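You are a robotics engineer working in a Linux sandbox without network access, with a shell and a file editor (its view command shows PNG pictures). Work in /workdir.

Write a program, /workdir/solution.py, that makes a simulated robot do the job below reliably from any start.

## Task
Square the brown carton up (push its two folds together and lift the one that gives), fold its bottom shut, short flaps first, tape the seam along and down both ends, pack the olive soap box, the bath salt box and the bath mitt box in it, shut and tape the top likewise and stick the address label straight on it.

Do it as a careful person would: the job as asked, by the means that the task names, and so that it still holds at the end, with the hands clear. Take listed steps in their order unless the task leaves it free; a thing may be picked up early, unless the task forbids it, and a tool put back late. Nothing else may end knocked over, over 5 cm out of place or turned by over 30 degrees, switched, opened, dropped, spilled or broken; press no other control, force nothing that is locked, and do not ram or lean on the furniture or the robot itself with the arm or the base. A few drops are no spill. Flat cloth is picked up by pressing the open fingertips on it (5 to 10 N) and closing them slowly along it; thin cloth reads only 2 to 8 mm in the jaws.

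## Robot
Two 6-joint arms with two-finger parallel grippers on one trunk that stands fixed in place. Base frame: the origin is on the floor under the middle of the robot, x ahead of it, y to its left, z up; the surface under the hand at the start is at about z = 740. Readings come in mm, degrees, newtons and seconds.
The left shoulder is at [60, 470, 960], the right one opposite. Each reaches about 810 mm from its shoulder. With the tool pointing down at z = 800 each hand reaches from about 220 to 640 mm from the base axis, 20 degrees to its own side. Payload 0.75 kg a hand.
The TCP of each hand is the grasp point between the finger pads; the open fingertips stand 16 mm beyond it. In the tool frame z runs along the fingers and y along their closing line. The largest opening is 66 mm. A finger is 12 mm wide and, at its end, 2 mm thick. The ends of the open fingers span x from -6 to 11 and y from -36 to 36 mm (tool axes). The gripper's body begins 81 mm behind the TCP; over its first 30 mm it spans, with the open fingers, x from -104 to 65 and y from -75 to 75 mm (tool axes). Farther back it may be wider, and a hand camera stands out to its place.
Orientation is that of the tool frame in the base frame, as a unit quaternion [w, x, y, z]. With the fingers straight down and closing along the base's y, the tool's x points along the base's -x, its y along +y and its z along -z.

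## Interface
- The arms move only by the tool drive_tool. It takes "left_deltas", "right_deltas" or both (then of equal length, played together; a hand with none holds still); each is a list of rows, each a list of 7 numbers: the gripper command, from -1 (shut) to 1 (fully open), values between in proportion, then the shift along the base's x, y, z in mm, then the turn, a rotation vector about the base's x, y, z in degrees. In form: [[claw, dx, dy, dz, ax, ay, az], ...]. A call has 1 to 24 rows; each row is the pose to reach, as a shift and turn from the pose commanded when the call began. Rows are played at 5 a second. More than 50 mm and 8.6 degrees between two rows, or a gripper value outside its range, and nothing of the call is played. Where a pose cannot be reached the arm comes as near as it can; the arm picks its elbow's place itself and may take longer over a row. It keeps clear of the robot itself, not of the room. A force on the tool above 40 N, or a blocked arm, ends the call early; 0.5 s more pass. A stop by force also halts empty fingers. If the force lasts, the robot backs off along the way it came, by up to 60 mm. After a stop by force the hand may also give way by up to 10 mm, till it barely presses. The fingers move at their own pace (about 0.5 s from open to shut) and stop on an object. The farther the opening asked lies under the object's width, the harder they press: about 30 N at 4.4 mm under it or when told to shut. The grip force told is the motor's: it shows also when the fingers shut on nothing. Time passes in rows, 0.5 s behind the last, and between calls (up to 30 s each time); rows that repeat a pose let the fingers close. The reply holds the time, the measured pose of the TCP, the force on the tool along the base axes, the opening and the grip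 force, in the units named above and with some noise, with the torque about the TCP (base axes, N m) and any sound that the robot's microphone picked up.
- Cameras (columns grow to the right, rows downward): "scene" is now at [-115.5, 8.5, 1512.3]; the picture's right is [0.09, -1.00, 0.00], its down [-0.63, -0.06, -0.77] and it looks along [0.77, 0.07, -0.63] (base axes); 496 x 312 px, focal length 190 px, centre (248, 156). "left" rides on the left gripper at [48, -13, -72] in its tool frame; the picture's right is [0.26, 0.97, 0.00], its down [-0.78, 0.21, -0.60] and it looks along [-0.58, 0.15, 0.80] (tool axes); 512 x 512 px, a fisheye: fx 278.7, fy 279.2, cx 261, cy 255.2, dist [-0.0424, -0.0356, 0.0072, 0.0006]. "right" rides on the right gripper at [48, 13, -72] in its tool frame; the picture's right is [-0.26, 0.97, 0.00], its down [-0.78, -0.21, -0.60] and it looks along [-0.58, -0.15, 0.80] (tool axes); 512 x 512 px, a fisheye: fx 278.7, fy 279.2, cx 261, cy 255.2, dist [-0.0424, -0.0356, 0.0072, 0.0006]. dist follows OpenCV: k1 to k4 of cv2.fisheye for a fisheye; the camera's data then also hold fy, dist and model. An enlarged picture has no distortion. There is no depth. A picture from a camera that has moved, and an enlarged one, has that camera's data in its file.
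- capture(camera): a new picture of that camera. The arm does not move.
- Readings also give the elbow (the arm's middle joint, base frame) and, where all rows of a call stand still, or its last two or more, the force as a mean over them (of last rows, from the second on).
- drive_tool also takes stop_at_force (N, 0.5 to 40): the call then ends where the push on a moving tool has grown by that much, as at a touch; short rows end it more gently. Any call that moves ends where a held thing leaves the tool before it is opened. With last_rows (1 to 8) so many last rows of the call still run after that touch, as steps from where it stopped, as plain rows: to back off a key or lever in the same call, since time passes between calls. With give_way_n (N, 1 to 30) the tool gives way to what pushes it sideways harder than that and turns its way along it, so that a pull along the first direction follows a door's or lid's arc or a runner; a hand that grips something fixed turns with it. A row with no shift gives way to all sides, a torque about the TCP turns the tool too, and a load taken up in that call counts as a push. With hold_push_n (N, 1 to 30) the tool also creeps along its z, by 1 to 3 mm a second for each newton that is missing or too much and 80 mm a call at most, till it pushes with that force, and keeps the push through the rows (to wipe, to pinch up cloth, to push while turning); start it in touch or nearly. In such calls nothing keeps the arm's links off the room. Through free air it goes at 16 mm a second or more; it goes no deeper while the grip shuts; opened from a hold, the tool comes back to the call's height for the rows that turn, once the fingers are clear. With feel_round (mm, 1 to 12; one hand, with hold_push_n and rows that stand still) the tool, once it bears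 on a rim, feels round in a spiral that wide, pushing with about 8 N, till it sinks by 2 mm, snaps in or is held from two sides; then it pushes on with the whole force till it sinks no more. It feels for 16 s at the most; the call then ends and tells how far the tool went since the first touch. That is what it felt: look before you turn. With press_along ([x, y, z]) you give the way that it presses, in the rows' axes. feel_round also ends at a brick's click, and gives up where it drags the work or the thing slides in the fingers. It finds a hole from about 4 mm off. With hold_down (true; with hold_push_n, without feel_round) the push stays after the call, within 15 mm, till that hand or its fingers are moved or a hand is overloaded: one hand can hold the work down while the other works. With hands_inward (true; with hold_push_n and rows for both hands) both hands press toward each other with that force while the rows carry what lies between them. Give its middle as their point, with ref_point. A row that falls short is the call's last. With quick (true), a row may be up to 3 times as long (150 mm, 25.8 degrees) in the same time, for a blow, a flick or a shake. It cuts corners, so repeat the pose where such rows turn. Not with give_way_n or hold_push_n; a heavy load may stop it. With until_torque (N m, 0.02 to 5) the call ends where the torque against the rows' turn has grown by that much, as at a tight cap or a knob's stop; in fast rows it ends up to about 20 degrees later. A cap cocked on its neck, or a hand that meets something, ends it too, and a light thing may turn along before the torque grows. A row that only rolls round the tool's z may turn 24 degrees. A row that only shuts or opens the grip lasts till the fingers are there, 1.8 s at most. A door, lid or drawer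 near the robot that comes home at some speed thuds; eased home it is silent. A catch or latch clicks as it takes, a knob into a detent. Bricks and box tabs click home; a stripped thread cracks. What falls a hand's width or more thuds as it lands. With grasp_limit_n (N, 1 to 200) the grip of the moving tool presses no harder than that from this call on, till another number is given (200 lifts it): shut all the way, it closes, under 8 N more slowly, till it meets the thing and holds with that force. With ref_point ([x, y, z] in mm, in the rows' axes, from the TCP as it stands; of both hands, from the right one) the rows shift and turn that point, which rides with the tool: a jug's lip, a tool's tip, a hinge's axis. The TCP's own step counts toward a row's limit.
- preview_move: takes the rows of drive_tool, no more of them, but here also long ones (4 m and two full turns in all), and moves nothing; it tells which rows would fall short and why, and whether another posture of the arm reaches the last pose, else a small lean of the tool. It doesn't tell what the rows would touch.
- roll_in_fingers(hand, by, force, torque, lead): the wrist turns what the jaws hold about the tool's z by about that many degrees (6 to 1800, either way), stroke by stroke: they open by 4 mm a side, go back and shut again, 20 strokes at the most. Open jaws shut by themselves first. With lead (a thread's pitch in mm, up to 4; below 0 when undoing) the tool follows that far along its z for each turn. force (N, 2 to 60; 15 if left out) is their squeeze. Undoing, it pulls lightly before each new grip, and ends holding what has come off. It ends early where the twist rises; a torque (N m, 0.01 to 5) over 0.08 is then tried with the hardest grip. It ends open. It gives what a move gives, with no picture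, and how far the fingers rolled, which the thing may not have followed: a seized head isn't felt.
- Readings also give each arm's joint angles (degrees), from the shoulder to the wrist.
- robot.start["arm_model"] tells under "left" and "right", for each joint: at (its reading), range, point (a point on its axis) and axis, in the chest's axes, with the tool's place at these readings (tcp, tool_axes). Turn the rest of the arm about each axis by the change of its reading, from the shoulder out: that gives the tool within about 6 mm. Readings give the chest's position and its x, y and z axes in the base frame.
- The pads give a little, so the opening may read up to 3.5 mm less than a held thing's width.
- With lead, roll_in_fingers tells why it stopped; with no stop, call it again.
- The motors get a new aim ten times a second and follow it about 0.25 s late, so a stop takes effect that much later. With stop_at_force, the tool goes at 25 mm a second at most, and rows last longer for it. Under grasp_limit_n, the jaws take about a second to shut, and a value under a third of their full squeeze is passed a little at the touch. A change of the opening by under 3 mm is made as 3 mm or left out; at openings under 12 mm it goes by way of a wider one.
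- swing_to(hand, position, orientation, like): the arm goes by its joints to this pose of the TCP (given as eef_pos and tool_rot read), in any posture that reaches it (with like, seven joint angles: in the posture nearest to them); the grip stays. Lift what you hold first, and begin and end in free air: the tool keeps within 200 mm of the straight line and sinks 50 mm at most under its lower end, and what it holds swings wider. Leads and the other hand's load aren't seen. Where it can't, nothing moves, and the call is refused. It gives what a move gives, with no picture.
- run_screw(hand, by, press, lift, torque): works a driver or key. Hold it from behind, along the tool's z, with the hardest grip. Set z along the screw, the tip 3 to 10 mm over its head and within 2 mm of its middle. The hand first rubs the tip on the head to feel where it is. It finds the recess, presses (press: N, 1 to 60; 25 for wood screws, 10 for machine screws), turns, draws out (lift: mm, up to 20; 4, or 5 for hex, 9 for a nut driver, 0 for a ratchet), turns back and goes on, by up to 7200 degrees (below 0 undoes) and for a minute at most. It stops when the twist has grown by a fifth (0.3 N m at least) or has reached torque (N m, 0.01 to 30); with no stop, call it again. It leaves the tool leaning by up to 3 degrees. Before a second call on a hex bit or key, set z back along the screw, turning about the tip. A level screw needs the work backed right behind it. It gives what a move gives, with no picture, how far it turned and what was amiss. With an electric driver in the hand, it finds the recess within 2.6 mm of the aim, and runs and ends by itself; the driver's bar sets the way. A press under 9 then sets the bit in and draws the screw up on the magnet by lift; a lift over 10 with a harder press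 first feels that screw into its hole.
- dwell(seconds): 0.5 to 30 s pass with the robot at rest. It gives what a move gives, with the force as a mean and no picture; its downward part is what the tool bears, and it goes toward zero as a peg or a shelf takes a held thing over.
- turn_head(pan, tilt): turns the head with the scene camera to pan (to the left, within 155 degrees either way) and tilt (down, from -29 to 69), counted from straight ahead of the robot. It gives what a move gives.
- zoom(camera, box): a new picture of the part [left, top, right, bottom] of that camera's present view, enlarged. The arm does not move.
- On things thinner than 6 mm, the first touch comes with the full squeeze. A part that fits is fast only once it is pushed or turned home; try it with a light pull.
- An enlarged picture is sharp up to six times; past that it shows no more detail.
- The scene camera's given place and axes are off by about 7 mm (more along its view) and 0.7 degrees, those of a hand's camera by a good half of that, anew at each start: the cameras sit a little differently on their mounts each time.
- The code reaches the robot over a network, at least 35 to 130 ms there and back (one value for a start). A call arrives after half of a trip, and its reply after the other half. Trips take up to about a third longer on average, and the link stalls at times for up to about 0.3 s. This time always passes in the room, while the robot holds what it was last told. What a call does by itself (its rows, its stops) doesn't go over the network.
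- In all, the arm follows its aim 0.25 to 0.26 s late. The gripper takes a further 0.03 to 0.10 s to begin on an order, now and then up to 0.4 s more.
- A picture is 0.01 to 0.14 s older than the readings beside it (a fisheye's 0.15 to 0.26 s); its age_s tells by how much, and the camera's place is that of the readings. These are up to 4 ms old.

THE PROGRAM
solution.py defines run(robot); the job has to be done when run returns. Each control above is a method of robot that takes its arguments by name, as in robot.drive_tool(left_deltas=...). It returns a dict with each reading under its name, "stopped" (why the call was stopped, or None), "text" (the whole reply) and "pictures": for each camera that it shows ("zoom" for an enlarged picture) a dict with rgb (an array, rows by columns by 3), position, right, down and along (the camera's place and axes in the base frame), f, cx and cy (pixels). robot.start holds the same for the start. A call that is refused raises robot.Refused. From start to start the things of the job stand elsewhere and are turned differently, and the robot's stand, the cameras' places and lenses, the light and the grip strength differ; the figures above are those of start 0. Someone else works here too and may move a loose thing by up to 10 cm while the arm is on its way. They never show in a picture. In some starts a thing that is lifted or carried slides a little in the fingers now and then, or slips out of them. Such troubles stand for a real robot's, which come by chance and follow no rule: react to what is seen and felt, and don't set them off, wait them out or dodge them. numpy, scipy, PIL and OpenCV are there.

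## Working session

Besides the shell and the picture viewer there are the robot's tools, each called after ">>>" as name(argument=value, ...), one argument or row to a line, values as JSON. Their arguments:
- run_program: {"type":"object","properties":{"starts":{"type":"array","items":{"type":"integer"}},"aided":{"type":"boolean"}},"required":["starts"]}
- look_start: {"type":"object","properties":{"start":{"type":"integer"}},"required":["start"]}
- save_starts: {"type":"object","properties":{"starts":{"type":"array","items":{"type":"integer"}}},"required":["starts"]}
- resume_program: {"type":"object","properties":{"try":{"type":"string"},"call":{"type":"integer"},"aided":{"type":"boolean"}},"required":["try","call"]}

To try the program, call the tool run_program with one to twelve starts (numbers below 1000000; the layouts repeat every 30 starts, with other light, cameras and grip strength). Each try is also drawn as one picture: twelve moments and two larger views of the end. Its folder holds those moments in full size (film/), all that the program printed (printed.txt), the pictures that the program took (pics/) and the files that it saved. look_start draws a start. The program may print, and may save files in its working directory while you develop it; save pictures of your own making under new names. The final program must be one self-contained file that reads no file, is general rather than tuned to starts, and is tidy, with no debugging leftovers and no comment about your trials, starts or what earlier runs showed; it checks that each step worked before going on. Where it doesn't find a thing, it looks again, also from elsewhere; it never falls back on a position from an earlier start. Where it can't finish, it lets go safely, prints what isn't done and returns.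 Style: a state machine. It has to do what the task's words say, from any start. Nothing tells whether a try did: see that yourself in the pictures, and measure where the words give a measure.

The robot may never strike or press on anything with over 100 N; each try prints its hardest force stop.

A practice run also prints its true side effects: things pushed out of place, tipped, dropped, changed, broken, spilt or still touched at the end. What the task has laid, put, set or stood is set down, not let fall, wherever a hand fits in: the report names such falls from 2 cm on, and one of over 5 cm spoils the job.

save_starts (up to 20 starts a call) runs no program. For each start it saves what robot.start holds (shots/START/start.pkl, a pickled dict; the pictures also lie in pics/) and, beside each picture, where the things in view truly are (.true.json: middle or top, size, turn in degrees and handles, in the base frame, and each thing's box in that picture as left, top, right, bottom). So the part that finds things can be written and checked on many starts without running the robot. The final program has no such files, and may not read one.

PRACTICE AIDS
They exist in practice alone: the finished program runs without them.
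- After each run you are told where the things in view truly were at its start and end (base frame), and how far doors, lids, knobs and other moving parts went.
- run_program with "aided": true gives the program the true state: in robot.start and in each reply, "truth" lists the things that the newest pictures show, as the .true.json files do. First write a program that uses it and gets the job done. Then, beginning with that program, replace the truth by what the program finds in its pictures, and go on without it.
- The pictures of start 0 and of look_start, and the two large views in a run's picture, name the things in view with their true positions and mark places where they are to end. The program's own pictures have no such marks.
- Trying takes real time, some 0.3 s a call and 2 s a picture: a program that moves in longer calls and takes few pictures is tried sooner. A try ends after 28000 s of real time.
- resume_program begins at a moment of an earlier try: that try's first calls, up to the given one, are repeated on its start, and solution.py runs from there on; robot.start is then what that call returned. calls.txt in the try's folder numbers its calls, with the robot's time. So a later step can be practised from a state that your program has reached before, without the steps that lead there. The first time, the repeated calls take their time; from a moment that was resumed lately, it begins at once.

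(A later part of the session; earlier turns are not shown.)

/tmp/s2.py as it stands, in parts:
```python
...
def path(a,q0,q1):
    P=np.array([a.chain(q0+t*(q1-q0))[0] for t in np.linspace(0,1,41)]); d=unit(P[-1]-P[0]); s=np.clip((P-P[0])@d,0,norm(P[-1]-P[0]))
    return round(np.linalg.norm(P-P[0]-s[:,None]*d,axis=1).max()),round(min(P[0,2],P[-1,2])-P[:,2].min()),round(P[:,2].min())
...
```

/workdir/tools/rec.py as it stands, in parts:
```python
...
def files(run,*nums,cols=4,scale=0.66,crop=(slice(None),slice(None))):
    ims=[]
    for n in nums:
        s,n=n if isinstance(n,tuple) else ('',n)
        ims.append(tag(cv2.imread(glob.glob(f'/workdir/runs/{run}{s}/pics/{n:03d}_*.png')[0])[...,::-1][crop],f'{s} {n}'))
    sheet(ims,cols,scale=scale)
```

View /workdir/v/a.png

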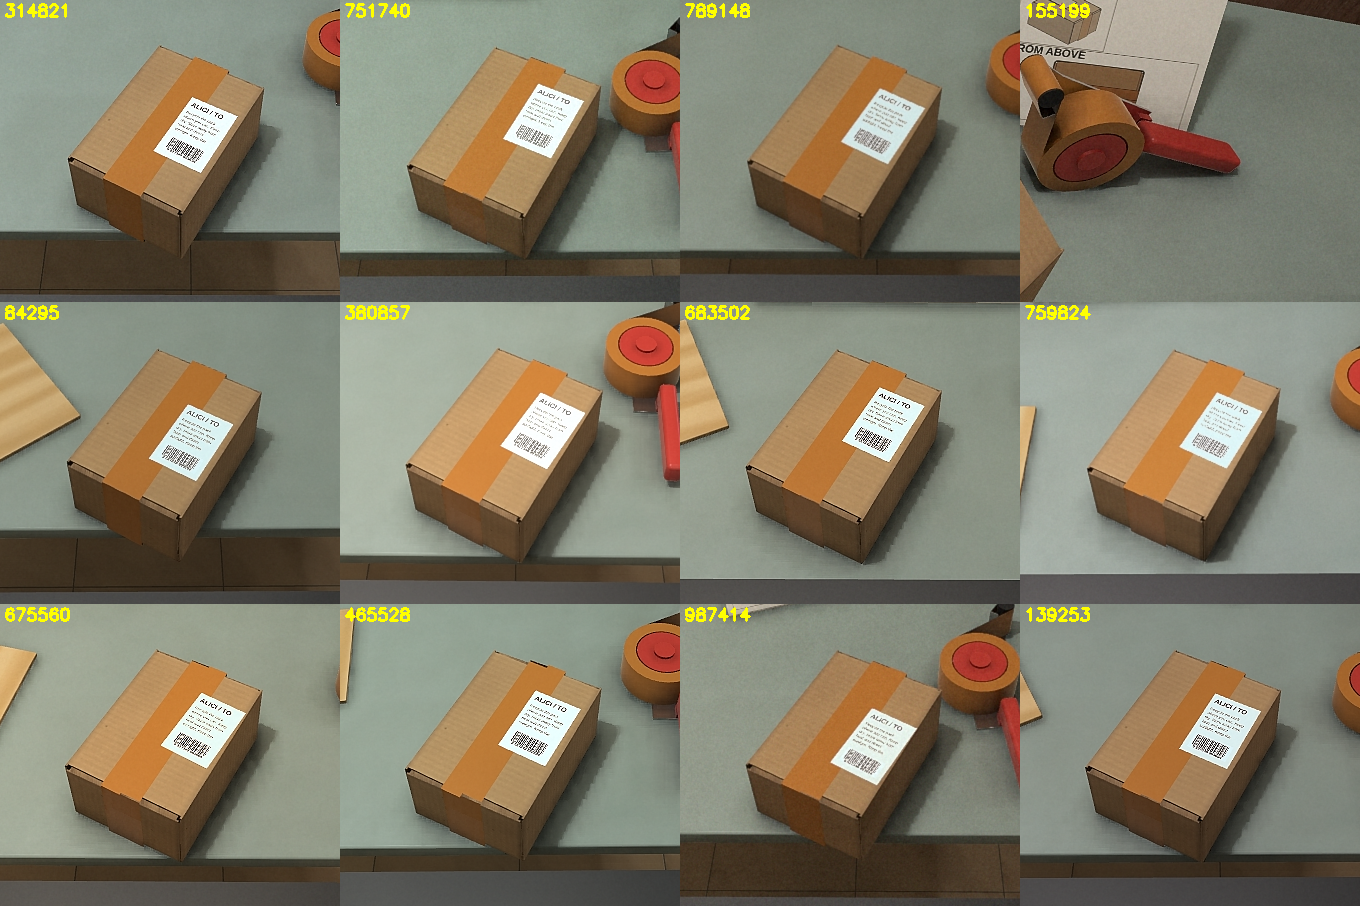

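View /workdir/runs/097_start155199/film.png

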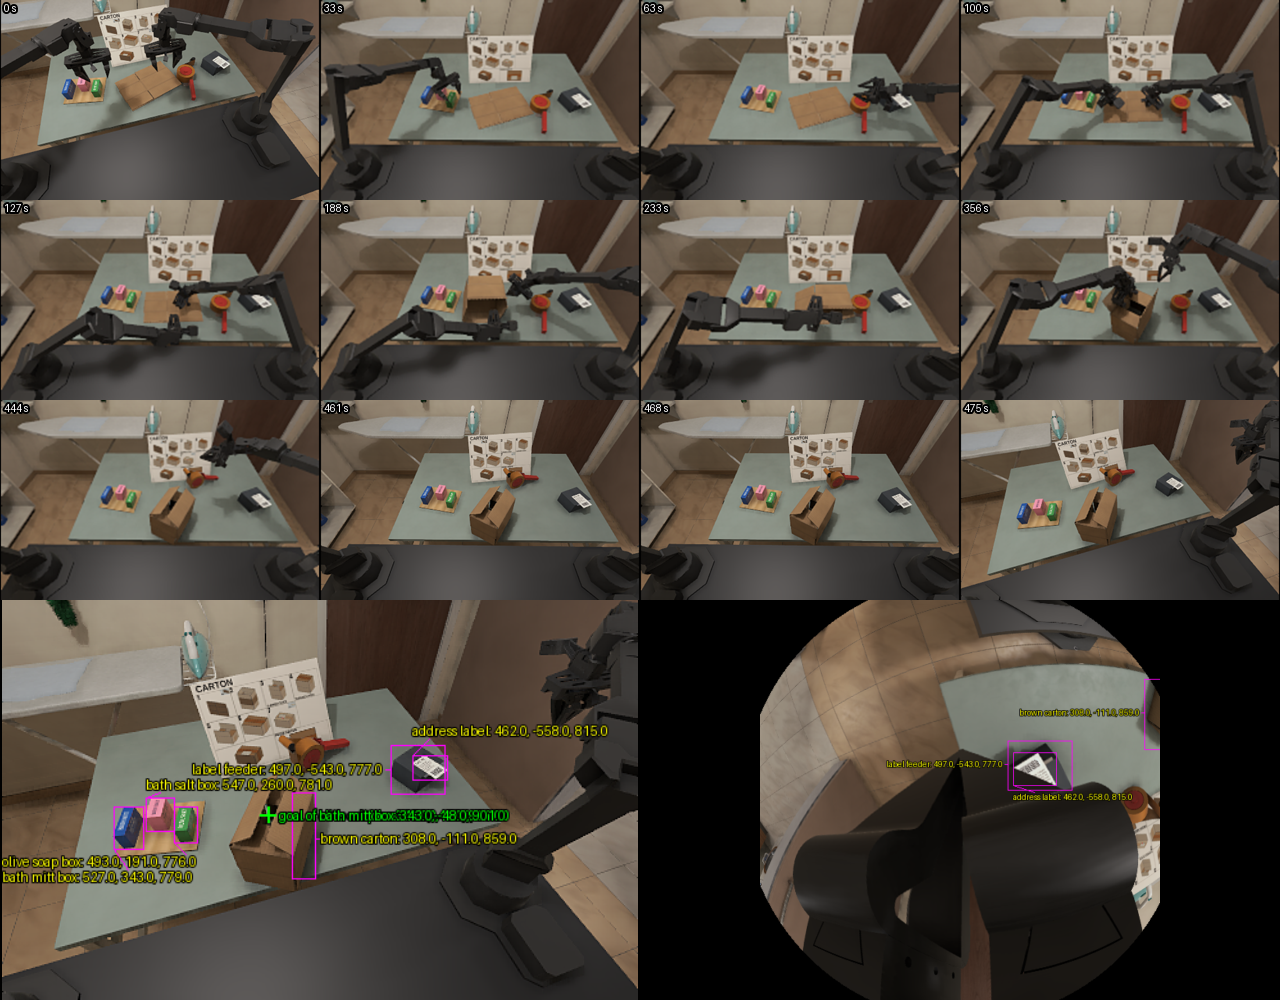

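```bash
cd /workdir && md5sum solution.py v/solution_097.py && ls runs/097_start155199 && ls runs/097_start155199/pics | tail -40 && cat runs/097_start155199/printed.txt | tail -30
```

```text
64128a8e2d8d593b25807a023f10b8b2  solution.py
64128a8e2d8d593b25807a023f10b8b2  v/solution_097.py
calls.txt
film
film.png
pics
printed.txt
solution.py
322_zoom.json
322_zoom.png
323_zoom.json
323_zoom.png
324_zoom.json
324_zoom.png
326_scene.json
326_scene.png
327_zoom.json
327_zoom.png
328_zoom.json
328_zoom.png
330_scene.json
330_scene.png
331_zoom.json
331_zoom.png
332_zoom.json
332_zoom.png
335_scene.json
335_scene.png
336_zoom.json
336_zoom.png
337_zoom.json
337_zoom.png
338_zoom.json
338_zoom.png
339_zoom.json
339_zoom.png
341_scene.json
341_scene.png
342_zoom.json
342_zoom.png
343_zoom.json
343_zoom.png
345_scene.json
345_scene.png
346_zoom.json
346_zoom.png
347_zoom.json
347_zoom.png
tape first end: a move was stopped (stopped in row 1 (right hand): the held thing left the tool; the commanded pose is now the measured one)
take gun: the tape gun is not to be seen
take gun: the tape gun is not to be seen
take gun: the tape gun is not to be seen
take gun: the tape gun is not to be seen
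Not done: tape the bottom, pack the olive soap box, pack the bath salt box, pack the bath mitt box, fold the top shut, tape the top, stick the label on
```

```bash
cd /workdir && sed -n 205,275p runs/097_start155199/calls.txt | cut -c1-260
```

```text
205 356.9 s drive_tool
206 357.7 s drive_tool
207 358.5 s drive_tool
208 360.6 s drive_tool
209 363.6 s drive_tool
210 367.2 s drive_tool
211 368.4 s drive_tool
212 371.4 s drive_tool
213 374.3 s swing_to
214 374.4 s zoom
215 377.1 s swing_to
216 378.5 s drive_tool
217 379.5 s drive_tool
218 385.0 s drive_tool
219 387.6 s drive_tool
220 389.0 s drive_tool
221 397.6 s dwell
222 399.0 s drive_tool
223 401.0 s drive_tool
224 403.5 s swing_to
225 405.7 s swing_to
226 405.8 s zoom
227 406.3 s zoom
228 406.4 s zoom
229 409.1 s swing_to
230 410.3 s drive_tool
231 410.4 s zoom
232 410.5 s zoom
233 412.5 s drive_tool
234 414.3 s drive_tool
235 419.7 s drive_tool
236 420.9 s drive_tool
237 422.9 s drive_tool
238 425.3 s drive_tool
239 425.4 s zoom
240 428.6 s swing_to
241 430.0 s drive_tool
242 430.1 s zoom
243 433.0 s drive_tool
244 433.1 s zoom
245 435.5 s drive_tool
246 436.4 s drive_tool
247 437.2 s drive_tool
248 439.6 s drive_tool
249 441.4 s drive_tool
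250 444.5 s swing_to
251 446.6 s swing_to
252 446.7 s zoom
253 447.3 s zoom
254 447.5 s zoom
255 447.6 s zoom
256 449.1 s turn_head
257 449.2 s capture
258 449.3 s zoom
259 449.4 s zoom
260 451.0 s turn_head
261 451.1 s capture
262 451.2 s zoom
263 451.4 s zoom
264 452.3 s drive_tool
265 453.6 s turn_head
266 453.7 s capture
267 453.9 s zoom
268 454.5 s zoom
269 454.8 s zoom
270 454.9 s zoom
271 456.4 s turn_head
272 456.5 s capture
273 456.6 s zoom
274 456.7 s zoom
275 458.4 s turn_head
```

```bash
cd /workdir; cat tools/rec.py; cat tools/seg.sh
```

```text
"""rec.py: load records of a run"""
import sys,pickle,glob; sys.path.insert(0,'/workdir')
from dev import *
import builtins; print=builtins.print
def recs(run):
    o=[]
    with open(f'/workdir/runs/{run}/rec.pkl','rb') as f:
        while True:
            try: o.append(pickle.load(f)); o[-1].setdefault('front',EDGE[int(run.split('start')[1])%30])
            except EOFError: return o
def pic(r): return Picture(r['camera'].corrected(r['error']),r['rgb'],r['col'],r.get('front',100))
def sheet(ims,cols,out='/workdir/v/a.png',scale=1):
    ims=[cv2.resize(np.ascontiguousarray(i),None,fx=scale,fy=scale,interpolation=cv2.INTER_AREA if scale<1 else cv2.INTER_CUBIC) for i in ims]
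    h,w=max(i.shape[0] for i in ims),max(i.shape[1] for i in ims); ims=[np.pad(i,((0,h-i.shape[0]),(0,w-i.shape[1]),(0,0))) for i in ims]
    while len(ims)%cols: ims.append(ims[0]*0)
    cv2.imwrite(out,np.vstack([np.hstack(ims[i:i+cols]) for i in range(0,len(ims),cols)])[...,::-1])
def tag(im,t): im=np.ascontiguousarray(im).copy(); cv2.putText(im,str(t),(4,16),0,0.55,(255,255,0),2); return im
def draw(im,cam,faces,col=(0,255,0)):
    for f in faces: cv2.polylines(im,[np.round(16*cam.project(f)).astype(np.int32)],True,col,1,cv2.LINE_AA,4)
    return im
_C={}
def at(run,call):
    if run not in _C: _C[run]=recs(run)
    return min(_C[run][::-1],key=lambda r:abs(r['call']-call))
def shots(run,*pairs,cols=3,scale=0.9,crop=(slice(None),slice(None))): sheet([tag(at(f'{run}_start{s}',c)['rgb'][crop],f'{s}@{c}') for s,c in pairs],cols,scale=scale)
def files(run,*nums,cols=4,scale=0.66,crop=(slice(None),slice(None))):
    ims=[]
    for n in nums:
        s,n=n if isinstance(n,tuple) else ('',n)
        ims.append(tag(cv2.imread(glob.glob(f'/workdir/runs/{run}{s}/pics/{n:03d}_*.png')[0])[...,::-1][crop],f'{s} {n}'))
    sheet(ims,cols,scale=scale)
#!/bin/bash
# seg.sh RUN_startS from to : log between two calls
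awk -v a=$2 -v b=$3 '/^== /{n=substr($3,2)+0; f=(n>=a&&n<b)} f' /workdir/runs/$1/log.txt | sed -E 's/ uz=-?0 vz=-?90//; s/ T\((-?0,){3}-?0\)//; s/ B\(90,90,90,90\)//; s/([0-9]\.[0-9])[0-9]{3,}/\1/g; s/drive //' | awk '/^  glimpse/{printf "%s", "  e" $2; next} /^==/{printf "%s%s:", $2,$3; next} {print}' | cut -c1-${W:-150}
```

```bash
cd /workdir && ls runs/097_start155199/pics | grep png | awk -F_ '$1>=200 && $1<=275' | tr '\n' ' '; python3 - <<'E'
import sys; sys.path.insert(0,'tools')
from rec import *
files('097_start155199',226,231,232,239,242,244,252,253,cols=4,scale=0.8)
E
```

```text
207_zoom.png 210_zoom.png 220_zoom.png 223_zoom.png 228_zoom.png 232_zoom.png 237_zoom.png 250_zoom.png 263_zoom.png 264_zoom.png 265_zoom.png 268_zoom.png 269_zoom.png Traceback (most recent call last):
  File "<stdin>", line 3, in <module>
  File "/workdir/tools/rec.py", line 30, in files
    ims.append(tag(cv2.imread(glob.glob(f'/workdir/runs/{run}{s}/pics/{n:03d}_*.png')[0])[...,::-1][crop],f'{s} {n}'))
                              ~~~~~~~~~~~~~~~~~~~~~~~~~~~~~~~~~~~~~~~~~~~~~~~~~~~~~~~^^^
IndexError: list index out of range
```

View /workdir/v/a.png

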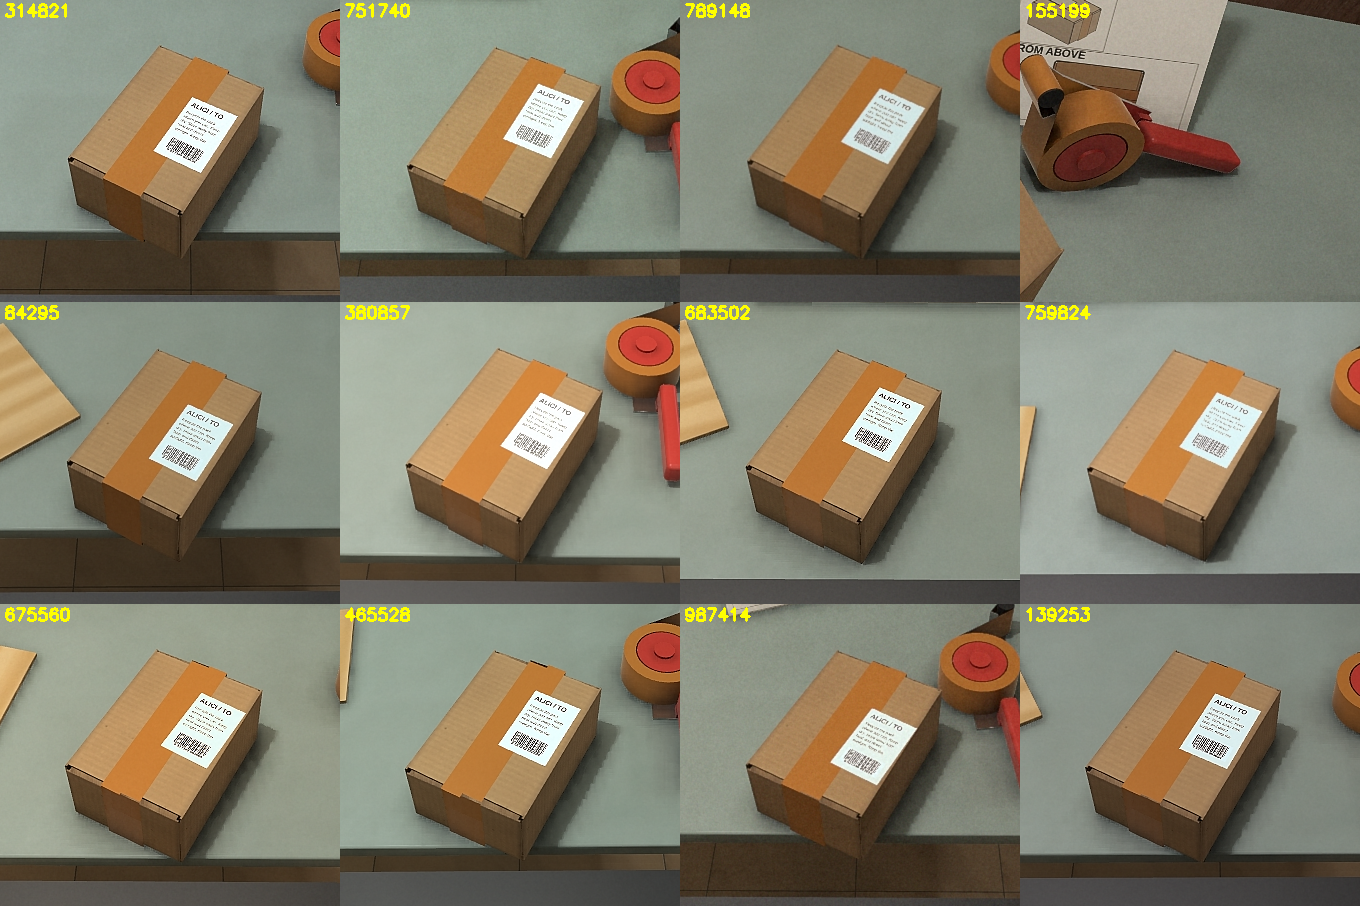

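```bash
cd /workdir && grep -n "def \|^class " src/c_job.py | head -120
```

```text
30:def choose(arm, routes, beside=None, easy=EASY_BEND, flex_sign=1):
44:def is_parked(arm):
48:def crease_force(bend, radius):
52:def pitched(direction, pitch, bank, away):
57:def between(start, end, share, height=0.0):
63:class Job:
66:    def __init__(self, robot):
77:    def step(self):
90:    def attempt(self):
94:    def boxes_left(self):
97:    def tick(self, task):
103:    def let_go(self):
129:    def recover(self):
133:    def give_up(self):
137:    def lying_guesses(self):
141:    def review_squaring(self):
150:    def review_flaps(self):
167:    def review_taping(self):
172:    def review_turn(self):
179:    def review_packing(self):
189:    def park(self, *arms):
194:    def hover(self, arm, aim, height=110.0):
199:    def arrive(self, arm, aim, height=110.0):
203:    def withdraw(self, arm, back, up):
212:    def touch_down(self, arm, point, rot, table=False):
221:    def stand_back(self, expected, *flaps):
227:    def confirm_carton(self):
236:    def calibrate(self):
249:    def survey(self):
256:    def slide_flat(self):
282:    def bend_flap(self, goal, push, ajar):
299:        def arc(angle, radius, inward=0.0, onward=0.0):
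320:    def raise_flap(self):
327:    def raise_flap_further(self):
331:    def shear(self, goal, hold=0):
338:        def pinning(rot):
346:        def overhang(rot):
361:        def arc(angle, radius, inward=0.0, onward=0.0):
369:        def lift(angle):
375:        def braced(route, pin=left.aim.load):
404:    def open_carton(self):
410:    def carry_by_flap(self, flap, goal, lift):
417:        def route(splay, aside):
421:            def carried(share, height):
443:    def make_room(self):
452:    def square(self):
456:    def stand_up(self):
463:    def place_carton(self):
478:    def on_flap(self, flap, angle, radius, rot, shift):
487:    def seam(self):
494:    def long_flaps(self):
498:    def short_flaps(self):
501:    def flap_toward(self, direction):
504:    def short_fold(self, flap, goal, radii, leans, sideways, roll):
511:    def fold_short_flaps(self):
538:    def spread_long_flaps(self):
543:        def route(flap, lean, sideways):
547:            def beside(angle, push, height):
565:    def hand_over(self):
571:        def holding(lean):
594:    def fold_near_flap(self):
602:        def pose(angle, sideways, aside, clear=0.0):
640:    def fold_far_flap(self):
647:        def pose(angle, sideways, shift):
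672:    def take_gun(self):
700:    def follow_gun(self):
706:    def clear_gun(self):
719:    def gun_lifted(self):
724:    def hold_flaps(self):
739:    def roller_at(self, along, height, lean, onward=0.0, down=0.0):
750:    def prying(self):
754:    def roller_lag(self):
757:    def gun_ready(self):
761:    def stick_on_first_wall(self):
774:    def tape_first_end(self):
815:    def tape_seam(self):
839:    def tape_last_end(self):
846:        def pushing(height, push):
868:    def cut_tape(self):
876:    def lay_gun_down(self):
890:    def return_gun(self):
897:    def check_tape(self):
911:    def turn_over(self):
917:        def route(inward, spot, swing, roll):
918:            def pose(share, height, clear=0.0, force=SQUEEZE, dip=8):
930:        def plans():
948:        def part(first, last, **options):
969:    def over_slot(self, z, aside, pitch, bank):
975:    def over_rim(self):
982:    def take_box(self):
1012:    def set_box_in(self):
1043:    def label_place(self):
1048:    def label_pin(self, joints):
1057:    def take_label(self):
1062:        def taking(grasp):
1069:        def laying(grasp):
1073:        def easiest(route, aside, roll, sign):
1077:        def worth(plan):
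1082:        def works(plan):
1113:    def lay_label(self):
1127:    def press_label(self):
1143:    def smooth_label(self):
1159:    def check_label(self):
1168:def run(robot):
```

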